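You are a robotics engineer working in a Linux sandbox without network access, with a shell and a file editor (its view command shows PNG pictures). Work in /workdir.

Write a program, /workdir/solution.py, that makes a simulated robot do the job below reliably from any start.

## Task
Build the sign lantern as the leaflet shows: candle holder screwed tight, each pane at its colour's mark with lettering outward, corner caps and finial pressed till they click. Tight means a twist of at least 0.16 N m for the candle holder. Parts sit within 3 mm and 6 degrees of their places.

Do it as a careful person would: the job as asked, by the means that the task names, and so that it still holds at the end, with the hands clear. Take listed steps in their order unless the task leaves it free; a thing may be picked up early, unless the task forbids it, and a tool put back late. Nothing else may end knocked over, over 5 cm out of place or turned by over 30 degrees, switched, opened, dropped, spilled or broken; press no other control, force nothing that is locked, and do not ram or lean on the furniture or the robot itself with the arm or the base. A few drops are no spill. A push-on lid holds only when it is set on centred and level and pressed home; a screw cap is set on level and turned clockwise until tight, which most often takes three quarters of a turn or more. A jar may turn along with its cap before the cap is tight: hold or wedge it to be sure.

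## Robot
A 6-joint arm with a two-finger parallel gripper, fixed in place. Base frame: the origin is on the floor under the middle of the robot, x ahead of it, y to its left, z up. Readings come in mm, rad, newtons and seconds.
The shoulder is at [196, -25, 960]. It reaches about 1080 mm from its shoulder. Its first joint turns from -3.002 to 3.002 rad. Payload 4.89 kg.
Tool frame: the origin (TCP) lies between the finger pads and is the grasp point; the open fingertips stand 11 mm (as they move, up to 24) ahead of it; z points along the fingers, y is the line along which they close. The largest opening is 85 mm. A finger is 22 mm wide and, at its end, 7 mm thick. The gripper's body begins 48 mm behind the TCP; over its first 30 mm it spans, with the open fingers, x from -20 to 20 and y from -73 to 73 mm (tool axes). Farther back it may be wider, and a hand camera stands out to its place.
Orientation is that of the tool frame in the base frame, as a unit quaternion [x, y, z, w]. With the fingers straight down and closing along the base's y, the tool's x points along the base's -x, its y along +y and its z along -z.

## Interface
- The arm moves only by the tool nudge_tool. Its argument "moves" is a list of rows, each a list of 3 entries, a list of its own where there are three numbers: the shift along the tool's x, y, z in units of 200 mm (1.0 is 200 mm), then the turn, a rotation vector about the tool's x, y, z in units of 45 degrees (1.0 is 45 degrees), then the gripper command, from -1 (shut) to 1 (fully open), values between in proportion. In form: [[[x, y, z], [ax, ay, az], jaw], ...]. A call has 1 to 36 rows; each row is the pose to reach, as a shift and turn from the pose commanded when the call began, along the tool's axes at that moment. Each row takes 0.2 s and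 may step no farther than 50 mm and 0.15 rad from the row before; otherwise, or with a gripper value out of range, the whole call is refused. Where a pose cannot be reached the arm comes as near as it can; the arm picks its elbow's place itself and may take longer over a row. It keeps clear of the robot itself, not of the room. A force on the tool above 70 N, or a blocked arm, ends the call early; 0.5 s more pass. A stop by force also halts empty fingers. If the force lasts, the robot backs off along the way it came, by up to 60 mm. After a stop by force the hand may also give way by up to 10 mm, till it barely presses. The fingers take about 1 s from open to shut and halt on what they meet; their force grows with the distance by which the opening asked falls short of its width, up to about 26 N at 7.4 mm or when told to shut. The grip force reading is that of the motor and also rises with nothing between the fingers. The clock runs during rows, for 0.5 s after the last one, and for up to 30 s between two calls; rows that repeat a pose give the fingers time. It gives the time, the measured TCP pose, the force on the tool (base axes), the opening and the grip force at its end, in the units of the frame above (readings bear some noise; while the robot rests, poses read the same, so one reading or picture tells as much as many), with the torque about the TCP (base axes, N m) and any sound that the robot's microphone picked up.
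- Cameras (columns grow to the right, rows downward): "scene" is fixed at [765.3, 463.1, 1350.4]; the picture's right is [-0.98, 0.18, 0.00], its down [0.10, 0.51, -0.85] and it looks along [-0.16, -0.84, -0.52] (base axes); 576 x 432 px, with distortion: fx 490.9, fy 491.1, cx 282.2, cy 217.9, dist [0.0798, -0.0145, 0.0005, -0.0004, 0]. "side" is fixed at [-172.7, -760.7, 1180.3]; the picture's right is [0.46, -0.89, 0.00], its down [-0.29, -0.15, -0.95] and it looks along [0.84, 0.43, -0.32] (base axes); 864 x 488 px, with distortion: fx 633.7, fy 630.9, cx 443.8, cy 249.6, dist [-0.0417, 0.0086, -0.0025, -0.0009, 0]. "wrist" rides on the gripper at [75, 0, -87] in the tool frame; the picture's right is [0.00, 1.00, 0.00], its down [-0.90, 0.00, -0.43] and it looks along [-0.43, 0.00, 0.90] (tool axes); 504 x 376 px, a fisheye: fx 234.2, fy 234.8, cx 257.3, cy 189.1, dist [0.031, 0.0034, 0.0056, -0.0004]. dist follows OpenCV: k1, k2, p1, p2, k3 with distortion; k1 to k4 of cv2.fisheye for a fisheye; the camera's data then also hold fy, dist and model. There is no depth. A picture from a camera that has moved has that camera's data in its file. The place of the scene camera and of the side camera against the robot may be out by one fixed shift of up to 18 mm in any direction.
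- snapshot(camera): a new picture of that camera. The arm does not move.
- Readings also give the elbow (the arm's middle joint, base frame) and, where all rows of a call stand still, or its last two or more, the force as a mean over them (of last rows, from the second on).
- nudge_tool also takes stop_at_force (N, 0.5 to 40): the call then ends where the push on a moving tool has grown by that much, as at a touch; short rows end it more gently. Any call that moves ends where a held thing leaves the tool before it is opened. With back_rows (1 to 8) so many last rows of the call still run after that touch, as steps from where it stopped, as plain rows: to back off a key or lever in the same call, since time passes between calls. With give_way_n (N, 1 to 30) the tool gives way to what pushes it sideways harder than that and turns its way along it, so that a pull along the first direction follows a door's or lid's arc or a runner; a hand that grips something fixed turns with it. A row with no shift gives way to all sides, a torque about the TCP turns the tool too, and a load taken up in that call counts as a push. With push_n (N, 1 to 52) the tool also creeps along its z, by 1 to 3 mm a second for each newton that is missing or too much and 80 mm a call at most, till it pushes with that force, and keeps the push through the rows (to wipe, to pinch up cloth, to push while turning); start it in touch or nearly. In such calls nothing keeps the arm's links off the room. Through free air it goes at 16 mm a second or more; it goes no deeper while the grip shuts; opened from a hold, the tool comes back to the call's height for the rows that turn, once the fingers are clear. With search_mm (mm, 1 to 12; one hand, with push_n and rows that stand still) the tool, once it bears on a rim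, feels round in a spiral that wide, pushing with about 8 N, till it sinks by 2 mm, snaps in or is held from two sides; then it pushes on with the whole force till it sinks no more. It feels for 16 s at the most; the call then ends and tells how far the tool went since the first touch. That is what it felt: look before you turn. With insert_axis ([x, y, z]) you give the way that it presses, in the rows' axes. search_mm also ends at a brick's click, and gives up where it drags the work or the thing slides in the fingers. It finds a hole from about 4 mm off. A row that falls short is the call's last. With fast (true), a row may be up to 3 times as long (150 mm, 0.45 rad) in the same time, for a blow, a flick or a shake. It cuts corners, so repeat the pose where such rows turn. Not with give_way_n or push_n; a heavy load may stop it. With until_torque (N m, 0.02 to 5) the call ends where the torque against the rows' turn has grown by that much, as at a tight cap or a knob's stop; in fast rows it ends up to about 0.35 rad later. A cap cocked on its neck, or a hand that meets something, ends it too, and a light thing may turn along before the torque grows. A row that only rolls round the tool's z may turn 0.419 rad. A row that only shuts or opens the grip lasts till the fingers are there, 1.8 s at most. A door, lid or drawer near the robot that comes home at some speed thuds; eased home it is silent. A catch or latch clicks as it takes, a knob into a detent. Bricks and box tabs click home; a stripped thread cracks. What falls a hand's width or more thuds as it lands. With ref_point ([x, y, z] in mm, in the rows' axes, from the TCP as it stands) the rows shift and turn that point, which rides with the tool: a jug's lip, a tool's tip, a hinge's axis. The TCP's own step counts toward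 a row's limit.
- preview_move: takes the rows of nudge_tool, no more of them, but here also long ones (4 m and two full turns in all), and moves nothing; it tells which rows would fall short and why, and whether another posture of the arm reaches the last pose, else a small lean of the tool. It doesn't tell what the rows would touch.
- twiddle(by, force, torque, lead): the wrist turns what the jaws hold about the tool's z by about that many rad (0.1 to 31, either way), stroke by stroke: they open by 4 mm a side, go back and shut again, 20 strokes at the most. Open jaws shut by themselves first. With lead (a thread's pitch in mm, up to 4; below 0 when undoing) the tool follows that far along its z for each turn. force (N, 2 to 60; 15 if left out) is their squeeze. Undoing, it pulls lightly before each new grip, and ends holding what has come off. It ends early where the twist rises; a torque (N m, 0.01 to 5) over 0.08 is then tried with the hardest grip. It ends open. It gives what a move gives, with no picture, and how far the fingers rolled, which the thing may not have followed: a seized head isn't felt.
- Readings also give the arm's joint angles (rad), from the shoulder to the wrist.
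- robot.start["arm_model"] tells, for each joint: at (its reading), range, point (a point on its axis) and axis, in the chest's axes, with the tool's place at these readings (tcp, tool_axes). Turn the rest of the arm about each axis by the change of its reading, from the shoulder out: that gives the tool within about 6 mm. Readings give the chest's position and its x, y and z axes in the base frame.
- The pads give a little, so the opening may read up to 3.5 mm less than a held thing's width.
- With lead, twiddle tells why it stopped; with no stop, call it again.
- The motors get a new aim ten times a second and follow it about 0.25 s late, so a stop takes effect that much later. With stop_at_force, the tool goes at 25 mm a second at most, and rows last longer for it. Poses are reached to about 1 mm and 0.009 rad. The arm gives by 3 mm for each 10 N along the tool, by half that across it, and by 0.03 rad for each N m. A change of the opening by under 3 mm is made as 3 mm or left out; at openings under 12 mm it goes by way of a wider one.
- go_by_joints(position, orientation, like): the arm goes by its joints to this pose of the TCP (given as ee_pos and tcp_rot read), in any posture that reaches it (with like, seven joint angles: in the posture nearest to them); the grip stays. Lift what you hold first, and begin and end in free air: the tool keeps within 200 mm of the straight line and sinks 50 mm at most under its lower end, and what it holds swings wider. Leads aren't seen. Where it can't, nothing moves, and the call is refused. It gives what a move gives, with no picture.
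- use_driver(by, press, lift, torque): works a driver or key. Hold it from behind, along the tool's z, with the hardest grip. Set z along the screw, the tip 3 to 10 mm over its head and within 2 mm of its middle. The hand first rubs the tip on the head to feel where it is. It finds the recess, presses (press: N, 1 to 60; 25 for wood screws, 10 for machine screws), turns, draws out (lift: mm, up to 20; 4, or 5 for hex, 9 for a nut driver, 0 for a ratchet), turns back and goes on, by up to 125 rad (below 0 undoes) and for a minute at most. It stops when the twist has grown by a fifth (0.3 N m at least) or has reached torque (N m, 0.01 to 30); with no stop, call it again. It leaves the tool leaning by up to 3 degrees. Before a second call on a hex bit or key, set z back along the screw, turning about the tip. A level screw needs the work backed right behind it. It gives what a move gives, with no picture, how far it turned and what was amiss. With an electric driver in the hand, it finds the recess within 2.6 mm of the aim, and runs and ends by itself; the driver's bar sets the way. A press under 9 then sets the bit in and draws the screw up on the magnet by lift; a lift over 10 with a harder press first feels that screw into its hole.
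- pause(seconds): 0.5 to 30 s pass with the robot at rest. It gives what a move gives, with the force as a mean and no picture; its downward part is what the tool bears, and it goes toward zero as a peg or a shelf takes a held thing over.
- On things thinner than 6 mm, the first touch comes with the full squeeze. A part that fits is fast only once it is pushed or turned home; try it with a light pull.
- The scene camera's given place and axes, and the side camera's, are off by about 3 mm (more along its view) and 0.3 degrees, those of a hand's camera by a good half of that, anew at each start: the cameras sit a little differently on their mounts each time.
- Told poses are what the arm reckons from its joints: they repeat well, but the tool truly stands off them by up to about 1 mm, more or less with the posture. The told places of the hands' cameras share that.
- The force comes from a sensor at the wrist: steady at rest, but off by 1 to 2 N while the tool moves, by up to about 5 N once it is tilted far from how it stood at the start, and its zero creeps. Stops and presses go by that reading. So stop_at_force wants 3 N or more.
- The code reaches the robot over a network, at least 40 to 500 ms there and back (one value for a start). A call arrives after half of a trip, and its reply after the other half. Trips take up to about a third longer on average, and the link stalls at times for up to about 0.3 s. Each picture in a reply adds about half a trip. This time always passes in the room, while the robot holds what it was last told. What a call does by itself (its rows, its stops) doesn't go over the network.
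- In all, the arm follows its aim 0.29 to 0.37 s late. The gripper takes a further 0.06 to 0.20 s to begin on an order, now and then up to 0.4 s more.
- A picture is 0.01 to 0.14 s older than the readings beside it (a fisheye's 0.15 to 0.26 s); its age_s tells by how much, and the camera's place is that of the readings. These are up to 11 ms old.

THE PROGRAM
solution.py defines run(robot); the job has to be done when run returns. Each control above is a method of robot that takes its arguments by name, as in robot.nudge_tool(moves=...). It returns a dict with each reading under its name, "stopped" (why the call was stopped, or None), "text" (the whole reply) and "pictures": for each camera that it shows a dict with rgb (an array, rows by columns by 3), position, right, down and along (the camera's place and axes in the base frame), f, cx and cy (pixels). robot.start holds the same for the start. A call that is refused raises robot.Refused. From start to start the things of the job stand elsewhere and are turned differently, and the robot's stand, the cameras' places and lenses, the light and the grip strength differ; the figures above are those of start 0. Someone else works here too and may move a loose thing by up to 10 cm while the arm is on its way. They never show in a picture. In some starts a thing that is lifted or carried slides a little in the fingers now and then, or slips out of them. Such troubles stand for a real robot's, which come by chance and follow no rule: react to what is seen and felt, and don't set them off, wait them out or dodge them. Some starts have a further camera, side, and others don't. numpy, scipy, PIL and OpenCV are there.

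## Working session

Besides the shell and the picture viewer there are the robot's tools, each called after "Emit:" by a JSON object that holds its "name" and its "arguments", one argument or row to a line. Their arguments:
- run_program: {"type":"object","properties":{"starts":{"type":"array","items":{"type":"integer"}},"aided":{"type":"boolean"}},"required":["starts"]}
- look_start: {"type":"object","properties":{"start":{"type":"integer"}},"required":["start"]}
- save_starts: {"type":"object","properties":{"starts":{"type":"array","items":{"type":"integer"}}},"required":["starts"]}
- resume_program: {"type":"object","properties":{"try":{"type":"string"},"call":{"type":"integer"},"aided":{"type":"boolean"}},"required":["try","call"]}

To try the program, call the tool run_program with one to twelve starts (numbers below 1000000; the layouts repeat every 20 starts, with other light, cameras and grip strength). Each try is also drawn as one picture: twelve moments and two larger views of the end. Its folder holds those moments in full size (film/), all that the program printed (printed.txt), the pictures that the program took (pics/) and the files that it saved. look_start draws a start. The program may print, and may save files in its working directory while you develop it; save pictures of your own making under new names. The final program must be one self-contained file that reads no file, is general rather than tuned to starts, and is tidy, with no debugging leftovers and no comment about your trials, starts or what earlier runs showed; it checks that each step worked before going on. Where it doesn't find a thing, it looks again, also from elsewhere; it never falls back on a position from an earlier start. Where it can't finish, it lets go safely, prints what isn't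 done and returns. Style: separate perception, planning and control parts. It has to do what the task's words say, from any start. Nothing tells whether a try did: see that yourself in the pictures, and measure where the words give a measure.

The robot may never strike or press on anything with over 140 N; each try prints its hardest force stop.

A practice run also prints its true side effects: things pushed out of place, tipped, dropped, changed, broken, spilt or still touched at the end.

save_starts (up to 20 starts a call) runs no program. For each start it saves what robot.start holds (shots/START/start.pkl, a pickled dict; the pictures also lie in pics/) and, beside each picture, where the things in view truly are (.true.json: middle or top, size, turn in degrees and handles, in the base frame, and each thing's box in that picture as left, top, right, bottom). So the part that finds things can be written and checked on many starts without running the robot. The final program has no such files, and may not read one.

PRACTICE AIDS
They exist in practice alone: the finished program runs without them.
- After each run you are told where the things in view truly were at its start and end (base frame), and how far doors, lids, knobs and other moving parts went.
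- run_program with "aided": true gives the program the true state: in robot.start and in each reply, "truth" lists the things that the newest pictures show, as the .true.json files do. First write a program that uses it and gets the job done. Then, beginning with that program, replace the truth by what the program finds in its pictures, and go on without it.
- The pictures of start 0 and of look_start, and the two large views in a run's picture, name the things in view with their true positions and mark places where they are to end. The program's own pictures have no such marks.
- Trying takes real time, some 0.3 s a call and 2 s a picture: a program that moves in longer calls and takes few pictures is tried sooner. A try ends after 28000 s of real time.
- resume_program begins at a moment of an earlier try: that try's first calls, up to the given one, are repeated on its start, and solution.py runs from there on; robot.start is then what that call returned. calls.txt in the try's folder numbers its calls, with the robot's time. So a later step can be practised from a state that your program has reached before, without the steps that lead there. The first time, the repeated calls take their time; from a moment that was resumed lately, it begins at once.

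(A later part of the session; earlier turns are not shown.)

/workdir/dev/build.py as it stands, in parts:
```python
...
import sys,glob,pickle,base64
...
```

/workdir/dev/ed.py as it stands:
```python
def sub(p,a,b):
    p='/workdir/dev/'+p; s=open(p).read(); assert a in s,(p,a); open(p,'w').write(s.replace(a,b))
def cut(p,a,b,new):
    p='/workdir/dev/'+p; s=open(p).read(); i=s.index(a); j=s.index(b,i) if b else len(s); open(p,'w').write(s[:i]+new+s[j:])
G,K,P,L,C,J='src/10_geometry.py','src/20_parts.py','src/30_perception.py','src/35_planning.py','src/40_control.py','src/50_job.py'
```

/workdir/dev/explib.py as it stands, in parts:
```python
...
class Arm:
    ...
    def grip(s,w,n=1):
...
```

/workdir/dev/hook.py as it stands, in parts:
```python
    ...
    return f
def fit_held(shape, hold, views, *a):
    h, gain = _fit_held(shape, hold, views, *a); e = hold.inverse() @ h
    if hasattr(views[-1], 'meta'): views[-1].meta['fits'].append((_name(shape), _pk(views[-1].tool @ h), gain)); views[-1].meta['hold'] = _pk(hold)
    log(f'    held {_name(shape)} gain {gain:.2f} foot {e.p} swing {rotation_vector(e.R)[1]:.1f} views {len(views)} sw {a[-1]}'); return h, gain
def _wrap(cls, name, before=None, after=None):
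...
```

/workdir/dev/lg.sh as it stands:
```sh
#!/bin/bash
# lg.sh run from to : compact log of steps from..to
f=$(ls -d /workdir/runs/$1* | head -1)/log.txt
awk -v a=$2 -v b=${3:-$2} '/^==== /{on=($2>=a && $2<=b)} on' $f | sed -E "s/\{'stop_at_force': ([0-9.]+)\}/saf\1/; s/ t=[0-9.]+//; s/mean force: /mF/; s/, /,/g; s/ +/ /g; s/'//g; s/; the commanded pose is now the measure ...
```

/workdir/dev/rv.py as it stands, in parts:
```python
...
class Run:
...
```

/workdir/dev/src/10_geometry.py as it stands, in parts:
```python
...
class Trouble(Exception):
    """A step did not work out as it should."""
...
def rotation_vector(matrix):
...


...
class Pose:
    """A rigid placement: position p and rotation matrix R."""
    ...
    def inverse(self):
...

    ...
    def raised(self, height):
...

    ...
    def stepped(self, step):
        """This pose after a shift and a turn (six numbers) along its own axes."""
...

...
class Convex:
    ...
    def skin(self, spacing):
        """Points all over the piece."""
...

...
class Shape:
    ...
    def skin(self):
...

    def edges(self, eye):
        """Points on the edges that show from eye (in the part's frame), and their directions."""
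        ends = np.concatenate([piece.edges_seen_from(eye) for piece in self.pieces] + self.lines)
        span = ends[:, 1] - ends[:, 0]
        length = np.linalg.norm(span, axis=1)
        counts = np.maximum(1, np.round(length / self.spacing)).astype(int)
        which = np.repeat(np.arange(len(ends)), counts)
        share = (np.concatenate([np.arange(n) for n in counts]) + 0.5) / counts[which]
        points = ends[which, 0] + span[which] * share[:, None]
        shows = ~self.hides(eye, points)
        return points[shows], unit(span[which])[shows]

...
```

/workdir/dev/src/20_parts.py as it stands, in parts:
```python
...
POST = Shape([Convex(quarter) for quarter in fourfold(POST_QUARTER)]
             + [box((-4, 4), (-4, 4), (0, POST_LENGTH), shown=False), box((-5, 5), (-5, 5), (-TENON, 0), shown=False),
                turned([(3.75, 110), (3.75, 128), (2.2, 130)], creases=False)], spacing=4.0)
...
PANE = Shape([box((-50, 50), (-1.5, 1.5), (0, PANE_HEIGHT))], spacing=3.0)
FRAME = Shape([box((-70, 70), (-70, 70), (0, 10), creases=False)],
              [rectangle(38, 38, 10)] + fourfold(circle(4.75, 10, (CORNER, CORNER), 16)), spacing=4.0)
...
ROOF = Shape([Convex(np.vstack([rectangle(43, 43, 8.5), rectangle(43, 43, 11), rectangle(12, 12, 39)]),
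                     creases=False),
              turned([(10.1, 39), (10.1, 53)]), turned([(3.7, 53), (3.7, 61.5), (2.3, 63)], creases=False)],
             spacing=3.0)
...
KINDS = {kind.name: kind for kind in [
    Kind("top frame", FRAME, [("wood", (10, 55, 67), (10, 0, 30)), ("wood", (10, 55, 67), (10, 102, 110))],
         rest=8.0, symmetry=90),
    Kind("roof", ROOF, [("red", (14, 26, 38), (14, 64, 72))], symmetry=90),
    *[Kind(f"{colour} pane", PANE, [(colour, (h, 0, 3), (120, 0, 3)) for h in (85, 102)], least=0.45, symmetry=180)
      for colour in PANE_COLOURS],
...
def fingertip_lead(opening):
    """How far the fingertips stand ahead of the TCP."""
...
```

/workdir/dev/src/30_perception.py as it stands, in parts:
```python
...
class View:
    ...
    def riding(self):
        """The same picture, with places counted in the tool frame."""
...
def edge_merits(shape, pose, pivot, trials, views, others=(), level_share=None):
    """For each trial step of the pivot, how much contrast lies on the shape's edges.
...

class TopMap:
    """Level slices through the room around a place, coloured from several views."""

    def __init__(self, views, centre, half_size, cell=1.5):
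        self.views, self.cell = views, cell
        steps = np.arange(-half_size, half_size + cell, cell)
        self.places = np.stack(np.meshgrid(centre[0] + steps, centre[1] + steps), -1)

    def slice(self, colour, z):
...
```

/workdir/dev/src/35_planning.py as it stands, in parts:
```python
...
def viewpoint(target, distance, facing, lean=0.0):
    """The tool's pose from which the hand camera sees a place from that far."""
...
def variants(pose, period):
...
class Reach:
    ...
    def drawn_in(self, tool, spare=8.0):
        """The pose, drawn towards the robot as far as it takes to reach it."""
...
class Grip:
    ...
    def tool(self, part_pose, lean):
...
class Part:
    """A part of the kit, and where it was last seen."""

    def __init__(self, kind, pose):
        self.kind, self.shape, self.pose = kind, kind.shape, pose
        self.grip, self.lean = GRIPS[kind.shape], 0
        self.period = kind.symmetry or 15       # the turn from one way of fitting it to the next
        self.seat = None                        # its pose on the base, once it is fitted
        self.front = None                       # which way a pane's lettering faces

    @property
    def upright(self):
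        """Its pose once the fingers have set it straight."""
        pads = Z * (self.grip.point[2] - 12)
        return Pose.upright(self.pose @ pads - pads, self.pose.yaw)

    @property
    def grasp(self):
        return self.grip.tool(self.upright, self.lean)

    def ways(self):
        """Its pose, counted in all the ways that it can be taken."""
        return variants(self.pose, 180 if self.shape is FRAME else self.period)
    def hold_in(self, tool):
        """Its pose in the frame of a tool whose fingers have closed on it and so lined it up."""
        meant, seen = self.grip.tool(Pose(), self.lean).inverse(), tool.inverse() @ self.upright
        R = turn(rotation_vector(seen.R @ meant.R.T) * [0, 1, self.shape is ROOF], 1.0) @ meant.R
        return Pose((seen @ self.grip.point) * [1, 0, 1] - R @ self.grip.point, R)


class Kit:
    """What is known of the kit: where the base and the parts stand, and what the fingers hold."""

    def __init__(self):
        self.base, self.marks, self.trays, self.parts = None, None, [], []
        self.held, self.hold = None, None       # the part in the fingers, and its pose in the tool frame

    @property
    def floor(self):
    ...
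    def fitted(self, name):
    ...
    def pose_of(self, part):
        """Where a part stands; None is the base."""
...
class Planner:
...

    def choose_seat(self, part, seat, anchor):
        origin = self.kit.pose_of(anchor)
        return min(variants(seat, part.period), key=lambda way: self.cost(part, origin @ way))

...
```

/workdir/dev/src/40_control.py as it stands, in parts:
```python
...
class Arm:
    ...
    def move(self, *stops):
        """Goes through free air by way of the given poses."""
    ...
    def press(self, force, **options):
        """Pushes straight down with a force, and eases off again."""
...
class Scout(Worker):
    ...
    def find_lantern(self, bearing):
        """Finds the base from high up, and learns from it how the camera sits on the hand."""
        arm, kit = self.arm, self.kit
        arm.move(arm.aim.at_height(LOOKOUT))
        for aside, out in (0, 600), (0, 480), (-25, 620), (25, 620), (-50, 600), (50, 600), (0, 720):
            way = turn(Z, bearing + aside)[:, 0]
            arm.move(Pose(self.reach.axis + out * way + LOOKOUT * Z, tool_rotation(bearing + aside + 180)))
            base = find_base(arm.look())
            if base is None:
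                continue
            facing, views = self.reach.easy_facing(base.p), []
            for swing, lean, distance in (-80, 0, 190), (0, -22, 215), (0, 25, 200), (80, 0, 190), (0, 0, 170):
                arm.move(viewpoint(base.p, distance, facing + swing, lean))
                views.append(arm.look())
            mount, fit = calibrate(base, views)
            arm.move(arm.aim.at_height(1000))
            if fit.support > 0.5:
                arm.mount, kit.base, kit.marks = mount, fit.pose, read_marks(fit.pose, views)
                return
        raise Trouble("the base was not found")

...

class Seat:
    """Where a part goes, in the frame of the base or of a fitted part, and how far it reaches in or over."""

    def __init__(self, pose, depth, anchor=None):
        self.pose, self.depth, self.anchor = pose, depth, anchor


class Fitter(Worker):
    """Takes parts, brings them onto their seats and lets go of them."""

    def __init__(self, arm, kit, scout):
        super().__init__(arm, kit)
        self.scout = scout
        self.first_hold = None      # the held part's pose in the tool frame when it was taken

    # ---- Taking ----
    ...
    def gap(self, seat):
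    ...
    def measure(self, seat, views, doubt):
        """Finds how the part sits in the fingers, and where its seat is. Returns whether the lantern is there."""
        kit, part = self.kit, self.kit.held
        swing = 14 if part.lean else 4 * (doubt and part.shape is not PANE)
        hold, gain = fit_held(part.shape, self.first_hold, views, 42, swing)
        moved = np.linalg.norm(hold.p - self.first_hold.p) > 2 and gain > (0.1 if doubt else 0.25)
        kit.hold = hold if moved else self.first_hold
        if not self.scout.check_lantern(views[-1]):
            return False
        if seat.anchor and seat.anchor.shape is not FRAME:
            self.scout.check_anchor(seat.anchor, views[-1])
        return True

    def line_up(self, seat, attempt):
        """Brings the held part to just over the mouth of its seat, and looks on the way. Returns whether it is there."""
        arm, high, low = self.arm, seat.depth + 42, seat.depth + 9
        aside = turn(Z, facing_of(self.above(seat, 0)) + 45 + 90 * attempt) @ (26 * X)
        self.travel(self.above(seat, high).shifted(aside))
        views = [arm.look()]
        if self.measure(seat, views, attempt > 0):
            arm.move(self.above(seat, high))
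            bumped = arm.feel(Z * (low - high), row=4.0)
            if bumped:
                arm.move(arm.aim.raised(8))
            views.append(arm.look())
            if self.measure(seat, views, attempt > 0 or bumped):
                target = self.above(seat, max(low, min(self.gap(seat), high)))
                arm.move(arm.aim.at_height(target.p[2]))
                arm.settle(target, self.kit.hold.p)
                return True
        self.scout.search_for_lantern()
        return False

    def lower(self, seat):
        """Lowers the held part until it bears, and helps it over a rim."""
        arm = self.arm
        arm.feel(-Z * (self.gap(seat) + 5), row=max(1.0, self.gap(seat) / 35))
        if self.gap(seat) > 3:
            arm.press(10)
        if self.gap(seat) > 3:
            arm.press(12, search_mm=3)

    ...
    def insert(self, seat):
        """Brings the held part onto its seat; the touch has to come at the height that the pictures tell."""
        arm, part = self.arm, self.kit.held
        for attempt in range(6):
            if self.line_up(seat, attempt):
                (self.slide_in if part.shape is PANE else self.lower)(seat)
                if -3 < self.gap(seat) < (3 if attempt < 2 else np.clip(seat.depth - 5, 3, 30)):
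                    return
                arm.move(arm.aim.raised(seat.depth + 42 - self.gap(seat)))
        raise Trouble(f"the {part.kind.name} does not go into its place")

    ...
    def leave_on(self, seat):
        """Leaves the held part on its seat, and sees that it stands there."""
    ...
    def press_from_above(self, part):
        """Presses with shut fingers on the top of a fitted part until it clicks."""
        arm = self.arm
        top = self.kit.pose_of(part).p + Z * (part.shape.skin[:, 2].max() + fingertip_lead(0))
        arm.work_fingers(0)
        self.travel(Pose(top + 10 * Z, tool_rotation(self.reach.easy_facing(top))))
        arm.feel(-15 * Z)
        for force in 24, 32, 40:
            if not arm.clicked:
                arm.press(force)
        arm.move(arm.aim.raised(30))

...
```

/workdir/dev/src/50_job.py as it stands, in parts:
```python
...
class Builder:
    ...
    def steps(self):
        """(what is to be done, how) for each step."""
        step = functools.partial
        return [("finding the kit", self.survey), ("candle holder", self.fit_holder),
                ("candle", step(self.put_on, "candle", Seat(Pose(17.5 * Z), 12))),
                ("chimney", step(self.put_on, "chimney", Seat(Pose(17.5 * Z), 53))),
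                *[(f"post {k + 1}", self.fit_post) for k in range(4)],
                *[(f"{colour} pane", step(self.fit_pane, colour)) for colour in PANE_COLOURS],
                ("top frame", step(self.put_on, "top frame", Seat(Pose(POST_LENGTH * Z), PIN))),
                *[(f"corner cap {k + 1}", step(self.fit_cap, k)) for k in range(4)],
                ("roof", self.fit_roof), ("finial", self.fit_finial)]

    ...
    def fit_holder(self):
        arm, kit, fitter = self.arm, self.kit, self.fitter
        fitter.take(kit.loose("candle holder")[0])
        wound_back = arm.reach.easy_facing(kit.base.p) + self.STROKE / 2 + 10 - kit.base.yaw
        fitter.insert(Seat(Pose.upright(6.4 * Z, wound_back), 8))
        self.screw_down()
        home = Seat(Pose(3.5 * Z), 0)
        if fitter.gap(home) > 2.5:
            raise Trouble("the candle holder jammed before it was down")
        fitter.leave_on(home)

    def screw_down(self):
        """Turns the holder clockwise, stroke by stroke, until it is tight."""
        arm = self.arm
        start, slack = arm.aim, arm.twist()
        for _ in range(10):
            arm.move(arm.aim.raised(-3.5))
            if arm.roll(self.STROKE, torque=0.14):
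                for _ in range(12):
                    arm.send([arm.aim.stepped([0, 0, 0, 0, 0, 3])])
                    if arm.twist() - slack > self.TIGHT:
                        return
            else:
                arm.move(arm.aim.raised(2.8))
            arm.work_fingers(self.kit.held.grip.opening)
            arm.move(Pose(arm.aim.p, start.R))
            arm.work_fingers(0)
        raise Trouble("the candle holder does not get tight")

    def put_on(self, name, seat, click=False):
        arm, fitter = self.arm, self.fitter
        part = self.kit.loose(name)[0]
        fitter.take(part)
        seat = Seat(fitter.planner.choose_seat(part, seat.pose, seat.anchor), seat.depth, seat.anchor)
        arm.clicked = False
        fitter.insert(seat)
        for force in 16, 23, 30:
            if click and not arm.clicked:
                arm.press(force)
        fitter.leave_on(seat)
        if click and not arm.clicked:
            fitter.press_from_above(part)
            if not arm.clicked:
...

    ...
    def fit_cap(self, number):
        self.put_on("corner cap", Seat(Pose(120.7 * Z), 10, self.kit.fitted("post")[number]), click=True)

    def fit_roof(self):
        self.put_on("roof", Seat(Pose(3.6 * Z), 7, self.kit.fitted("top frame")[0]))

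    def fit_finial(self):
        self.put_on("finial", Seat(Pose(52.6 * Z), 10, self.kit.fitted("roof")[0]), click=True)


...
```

View /workdir/tmp/a.png

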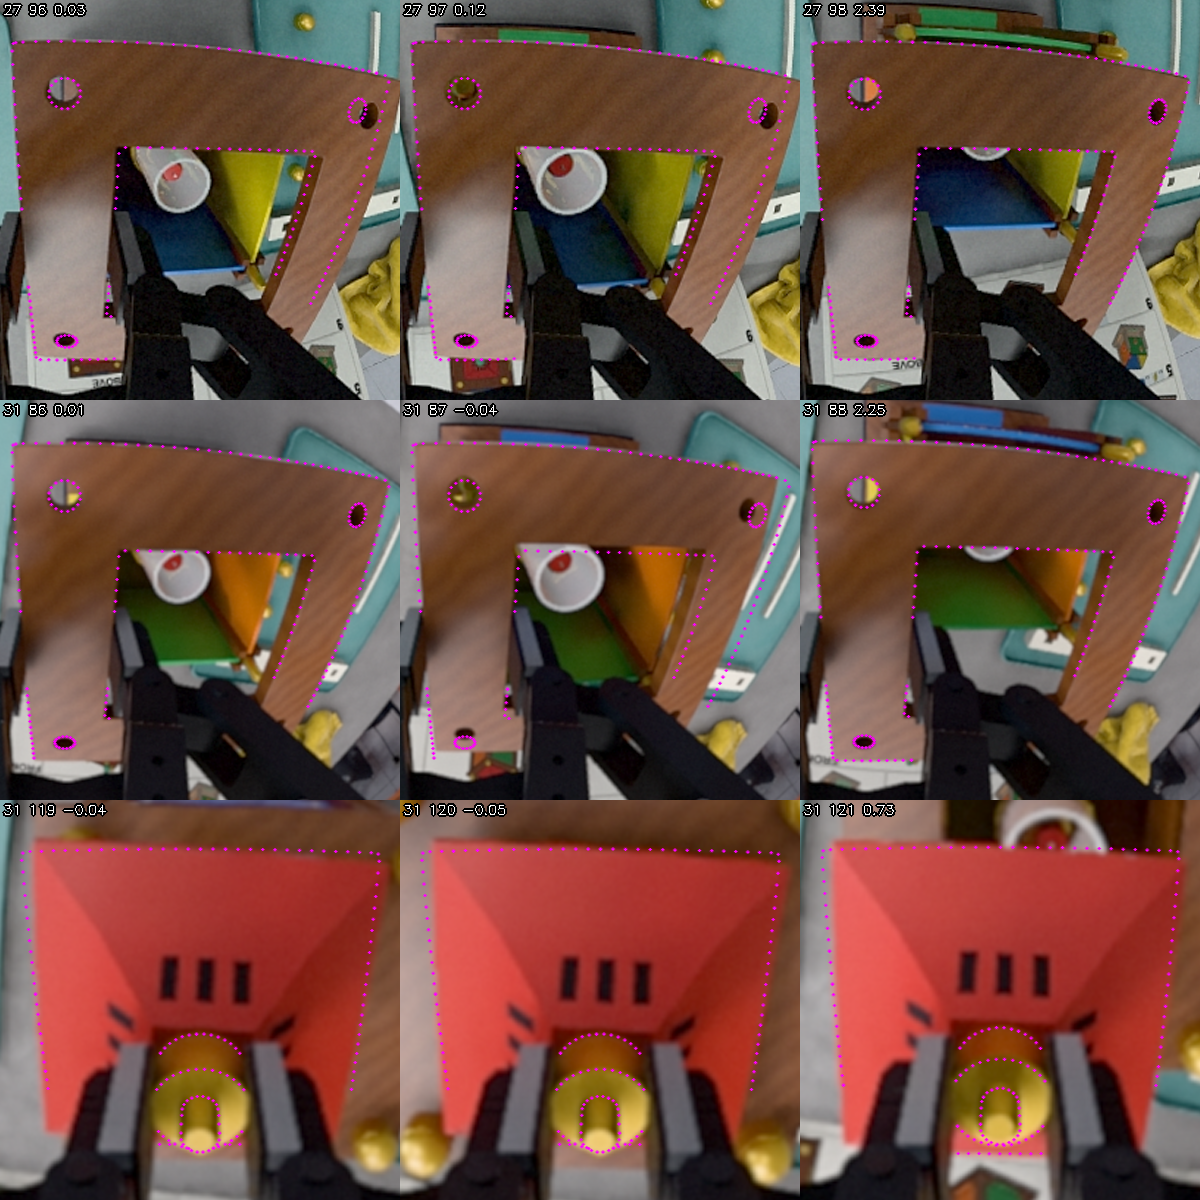

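```bash
cd /workdir && python - <<'E'
import sys; sys.path.insert(0,'/workdir/dev')
from ed import *
cut(P,'def fit_held(','class TopMap','''def fit_held(shape, hold, views, farthest, turns):
    """Where a part sits in the tool frame if it has slid down and turned about its own axes by up to turns.

    Also gives by how much the pictures speak for that pose rather than for hold.
    """
    views = [view.riding() for view in views]
    pads = Pose([0, 0, 10], hold.R)

    def best(pose, spans, steps):
        trials = np.array(list(itertools.product(
            *[step * np.arange(-int(span / step), int(span / step) + 1) for span, step in zip(spans, steps)])))
        merits = edge_merits(shape, pose, pads, trials, views, level_share=0.6)
        merits -= 0.02 * np.abs(trials[:, [0, 3, 4, 5]]).sum(1)
        return merits.max(), pads.stepped(trials[merits.argmax()]) @ pads.inverse() @ pose

    fine, coarse = (0.25, 1, 0.25, 0.25, 0.25, 0.25), (0.75, 1, 0.5, 1.0, 0.5 if shape is POST else 1.0, 1.0)
    staying, _ = best(hold, (0.5, 0, 1.5, 0, 0.5, 0), fine)
    found = [best(hold.stepped([0, 0, -slide, 0, 0, 0]), (turns[1] / 4, 0, 1.5, *turns), coarse)
             for slide in np.arange(-6, farthest, 3.0)]
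    _, pose = max(found, key=lambda item: item[0])
    moved, pose = best(pose, (0.5 * bool(turns[1]), 0, 1.0, *np.minimum(turns, 0.75)), fine)
    return pose, moved - staying


''')
cut(C,'''        swing = 14 if part.lean''','''        if not self.scout.check_lantern''','''        hold, gain = fit_held(part.shape, self.first_hold, views, *part.play(doubt))
        shift = np.linalg.norm(hold @ part.shape.skin - self.first_hold @ part.shape.skin, axis=1).max()
        kit.hold = hold if shift > 2 and gain > (0.12 if doubt else 0.25) else self.first_hold
''')
sub(L,'''        return Pose((seen @ self.grip.point) * [1, 0, 1] - R @ self.grip.point, R)
''','''        return Pose((seen @ self.grip.point) * [1, 0, 1] - R @ self.grip.point, R)

    def play(self, knocked):
        """How far it can slide down in the fingers, and turn there about each of its axes."""
        overlap = min(42.0, self.shape.height - self.grip.point[2] + fingertip_lead(self.grip.width))
        if self.shape in (FRAME, ROOF):
            return overlap, (8, 5, 0) if self.shape is FRAME else (0, 6, 10)
        return overlap, (0, 14 if self.lean else 4 * (knocked and self.shape is not PANE), 0)
''')
sub(G,'''    def edges(self, eye):''','''    @property
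    def height(self):
        return self.skin[:, 2].max()

    def edges(self, eye):''')
sub(C,'part.shape.skin[:, 2].max()','part.shape.height')
sub(C,'arm.move(viewpoint(base.p, distance, facing + swing, lean))','arm.move(self.reach.drawn_in(viewpoint(base.p, distance, facing + swing, lean), spare=25))')
sub('hook.py',"swing {rotation_vector(e.R)[1]:.1f} views","swing {','.join(f'{x:.1f}' for x in rotation_vector(e.R))} views")
E
cat > dev/h5.py <<'E'
"""offline in-hand fits for the runs given; only shapes named"""
import sys; sys.path.insert(0,'/workdir/dev')
from rv import *
names=sys.argv[1].split(','); ims=[]
for d in sys.argv[2:]:
    r=Run(d); prev=None
    for k,m in enumerate(r.meta):
        if 'hold' not in m: prev=None; continue
        n=m['fits'][0][0]; views=[r[k]] if prev is None else [r[prev],r[k]]; prev=k if prev is None else None
        if n not in names: continue
        shape=globals()[n]; hold=Pose(*m['hold']); part=Part([x for x in KINDS.values() if x.shape is shape][0],Pose()); part.lean=int(abs(hold.R[2,2])<.995)
        t=time.time(); h,g=fit_held(shape,hold,views[-int(os.environ.get('NV',2)):],*part.play(False)); e=hold.inverse()@h
        print(d[-2:],k,n,len(views),f'g {g:.2f}',e.p.round(1),rotation_vector(e.R).round(1),f'{time.time()-t:.1f}s', '<<<' if g>.25 else '')
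E
python dev/h5.py FRAME,ROOF 016_start27 016_start28 016_start29 016_start31 016_start33 016_start34 016_start35
```

```text
27 96 FRAME 1 g 1.65 [-0.3 -0.9 -2.9] [-4.   0.2  0. ] 0.1s <<<
27 97 FRAME 2 g 1.54 [-0.4 -1.  -3. ] [-4.2  0.5  0. ] 0.2s <<<
27 98 FRAME 1 g 2.38 [ 0.2 -0.1 -4.8] [-0.5  0.3  0. ] 0.1s <<<
27 99 FRAME 2 g 2.45 [ 0.2 -0.1 -4.8] [-0.5  0.3  0. ] 0.2s <<<
27 128 ROOF 1 g -0.02 [0.5 0.  1.5] [-0. -0. -0.] 0.2s 
27 129 ROOF 2 g 0.03 [0.3 0.  1.5] [0.  0.2 0.7] 0.4s 
28 90 FRAME 1 g 0.11 [-0.6 -0.1 -0.3] [-0.7  0.7  0. ] 0.1s 
28 91 FRAME 2 g 0.07 [-0.6 -0.1 -0.3] [-0.7  0.7  0. ] 0.2s 
28 120 ROOF 1 g -0.02 [0.  0.  0.5] [ 0. -0.  0.] 0.2s 
28 121 ROOF 2 g -0.02 [ 0.  -0.   0.8] [ 0. -0.  0.] 0.4s 
29 86 FRAME 1 g 0.12 [-0.5 -0.1 -0.1] [-1.   1.7  0. ] 0.1s 
29 87 FRAME 2 g 0.03 [-0.4 -0.1 -0. ] [-0.5  1.  -0. ] 0.2s 
29 121 ROOF 1 g 0.01 [ 0.8 -0.   1.8] [-0.  0. -0.] 0.2s 
29 122 ROOF 2 g 0.01 [ 0.8 -0.   1.8] [-0.  0. -0.] 0.3s 
31 86 FRAME 1 g -0.00 [ 0.1  0.  -0.3] [ 0.  -0.5 -0. ] 0.1s 
31 87 FRAME 2 g 0.04 [-0.1 -0.  -0. ] [-0.2  0.7 -0. ] 0.2s 
31 88 FRAME 1 g 2.23 [ 0.3  0.1 -5.2] [ 0.2 -0.2  0. ] 0.1s <<<
31 89 FRAME 2 g 2.25 [ 0.5  0.  -5. ] [-0. -0.  0.] 0.2s <<<
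31 119 ROOF 1 g 0.98 [ 0.2 -0.  -0.5] [-0.  -0.  -3.2] 0.2s <<<
31 120 ROOF 2 g 1.09 [ 0.2 -0.  -0.5] [-0.  -0.  -3.2] 0.4s <<<
31 121 ROOF 1 g 1.50 [-3.8  0.1  0.2] [ 0.  5. -3.] 0.2s <<<
31 122 ROOF 2 g 1.59 [-3.5  0.1  0.7] [ 0.  5. -3.] 0.3s <<<
33 88 FRAME 1 g 0.12 [-0.1 -0.1 -0. ] [-0.7  0.8  0. ] 0.1s 
33 89 FRAME 2 g 0.05 [-0.1 -0.1 -0. ] [-0.8  0.5  0. ] 0.2s 
33 123 ROOF 1 g 0.00 [ 0.3 -0.   0.8] [-0.   0.2 -0. ] 0.2s 
33 124 ROOF 2 g 0.01 [ 0.3 -0.   0.8] [0.  0.3 0.2] 0.3s 
34 92 FRAME 1 g 0.21 [-0.8  0.  -0.2] [0. 0. 0.] 0.1s 
34 93 FRAME 2 g 0.19 [-0.8  0.  -0.2] [0. 0. 0.] 0.2s 
34 122 ROOF 1 g 0.02 [-0.2 -0.  -0. ] [-0. -0.  0.] 0.2s 
34 123 ROOF 2 g 0.01 [-0.2 -0.   0.5] [-0.   0.3  0. ] 0.3s 
35 86 FRAME 1 g 0.15 [-0.4 -0.1  1. ] [-0.5  0.8  0. ] 0.1s 
35 87 FRAME 2 g 0.04 [-0.3 -0.1  0.5] [-0.5  0.2  0. ] 0.2s 
35 116 ROOF 1 g 0.01 [0.5 0.  1. ] [-0.  0. -0.] 0.2s 
35 117 ROOF 2 g 0.03 [0.3 0.  1. ] [0.  0.2 0.2] 0.3s 
```

```bash
cd /workdir && python - <<'E'
import sys; sys.path.insert(0,'/workdir/dev')
from ed import *
cut(C,'class Seat:','class Fitter','')
sub(L,'class Kit:','''class Seat:
    """Where a part goes, in the frame of the base or of a fitted part, the anchor.

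    mouth is the height over the seat at which the part can first touch something, rim the last at which it can
    be caught. A part that stops well under the rim is home, and has only slid a little in the fingers.
    """

    def __init__(self, pose, mouth, rim=None, anchor=None):
        self.pose, self.mouth, self.anchor = pose, mouth, anchor
        self.slack = np.clip((rim or mouth) - 5, 3, 30)


class Kit:''')
sub(C,'seat.depth + 42, seat.depth + 9','seat.mouth + 42, seat.mouth + 9')
sub(C,'''        if self.gap(seat) > 3:
            arm.press(12, search_mm=3)''','''        if self.gap(seat) > seat.slack:
            arm.press(12, search_mm=3)''')
sub(C,'''                if -3 < self.gap(seat) < (3 if attempt < 2 else np.clip(seat.depth - 5, 3, 30)):
                    return
                arm.move(arm.aim.raised(seat.depth + 42 - self.gap(seat)))''','''                if -3 < self.gap(seat) < seat.slack:
                    return
                arm.move(arm.aim.raised(seat.mouth + 42 - self.gap(seat)))''')
sub(C,'''        hold, gain = fit_held(part.shape, self.first_hold, views, *part.play(doubt))
''','''        hold, gain = fit_held(part.shape, self.first_hold, views, *part.play(doubt))
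        if len(views) > 1:
            newest, newest_gain = fit_held(part.shape, self.first_hold, views[-1:], *part.play(doubt))
            if newest_gain > gain + 0.3:
                hold, gain = newest, newest_gain
''')
sub(J,'Seat(Pose(17.5 * Z), 53)','Seat(Pose(17.5 * Z), 53, rim=9)')
sub(J,'''        seat = Seat(fitter.planner.choose_seat(part, seat.pose, seat.anchor), seat.depth, seat.anchor)
''','''        seat.pose = fitter.planner.choose_seat(part, seat)
''')
sub(L,'''    def choose_seat(self, part, seat, anchor):
        origin = self.kit.pose_of(anchor)
        return min(variants(seat, part.period),''','''    def choose_seat(self, part, seat):
        """The handiest of the ways in which a part can stand on a seat."""
        origin = self.kit.pose_of(seat.anchor)
        return min(variants(seat.pose, part.period),''')
sub(J,'10, self.kit.fitted("post")[number])','10, anchor=self.kit.fitted("post")[number])')
sub(J,'7, self.kit.fitted("top frame")[0])','7, anchor=self.kit.fitted("top frame")[0])')
sub(J,'10, self.kit.fitted("roof")[0])','10, anchor=self.kit.fitted("roof")[0])')
sub(J,'''        self.screw_down()
        home = Seat(Pose(3.5 * Z), 0)
        if fitter.gap(home) > 2.5:
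            raise Trouble("the candle holder jammed before it was down")
        fitter.leave_on(home)
''','''        height = arm.tool.p[2]
        self.screw_down()
        if height - arm.tool.p[2] < 1.5:
            raise Trouble("the candle holder jammed before it was down")
        fitter.leave_on(Seat(Pose(3.5 * Z), 0))
''')
E
for s in 27 28 29 31 33 34 35; do echo $s; W=200 dev/lg.sh 016_start$s 1 | grep -B1 " gap \|roll\|let_go.work" | grep -v "^--\|screw_down.move\|twist" | sed -E 's/.* p=\[[^,]*,[^,]*,([0-9.]+)\] r=([-0-9.]+).* T=\[.*,([-0-9.]+)\] w.*/z\1 r\2 T\3/' | tr '\n' ';'; echo; done; python dev/build.py
```

```text
27
z792.2 r-88.4 T0.03; gap 1.4 off [-0.4 0.4];z789.9 r31.6 T0.04;z791.3 r31.9 T0.03;z790.0 r32.0 T0.03;z789.7 r31.9 T0.04;z789.6 r166.3 T-0.2;z789.5 r148.5 T0.02;
28
z790.5 r-88.5 T0.01; gap -0.1 off [-0. 0.5];z789.7 r32.0 T0.05;z788.8 r31.7 T0.04;z788.3 r31.9 T0.04;z787.3 r32.0 T0.04;z787.3 r167.6 T-0.15;z787.3 r155.9 T0.02;
29
z791.5 r-74.7 T-0.01; gap 0.1 off [-0.3 0.8];z790.4 r45.4 T0.04;z790.6 r45.2 T0.04;z790.1 r45.3 T0.03;z789.5 r45.5 T0.03;z789.5 r177.6 T-0.2;z789.5 r169.1 T-0.01;
31
z790.4 r-83.4 T0.01; gap -0.4 off [-0.4 0.4];z789.9 r37.1 T0.05;z789.3 r37.1 T0.05;z788.8 r36.8 T0.05;z787.9 r36.8 T0.03;z786.8 r170.4 T-0.1;z787.9 r153.3 T-0.02;
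33
z790.3 r265.8 T0.04; gap -0.1 off [-0.2 0.4];z789.5 r26.1 T0.03;z789.2 r26.2 T0.03;z788.6 r26.1 T0.04;z787.7 r26.1 T0.01;z787.6 r162.4 T-0.14;z787.4 r141.6 T0.0;
34
z790.9 r-88.7 T-0.01; gap -0.1 off [0. 0.6];z790.2 r31.7 T0.03;z789.4 r31.7 T0.04;z788.6 r31.7 T0.03;z788.1 r31.6 T0.04;z787.9 r165.4 T-0.2;z787.9 r156.9 T-0.01;
35
z791.2 r-84.7 T0.02; gap -0.1 off [0.1 0.6];z790.5 r35.2 T0.04;z790.4 r35.2 T0.04;z790.0 r35.2 T0.03;z789.8 r35.0 T0.03;z788.7 r168.4 T-0.2;z788.8 r150.9 T-0.01;
```

```bash
cd /workdir && python - <<'E'
import sys; sys.path.insert(0,'/workdir/dev')
from ed import *
sub(J,'''        height = arm.tool.p[2]
        self.screw_down()
        if height - arm.tool.p[2] < 1.5:
''','''        if self.screw_down() < 2:
''')
sub(J,'''until it is tight."""''','''until it is tight. Returns how many strokes it took."""''')
sub(J,'''        for _ in range(10):
            arm.move(arm.aim.raised(-3.5))''','''        for stroke in range(1, 11):
            arm.move(arm.aim.raised(-3.5))''')
sub(J,'''self.TIGHT:
                        return
''','''self.TIGHT:
                        return stroke
''')
E
python dev/build.py
```

```text
(no output)
```

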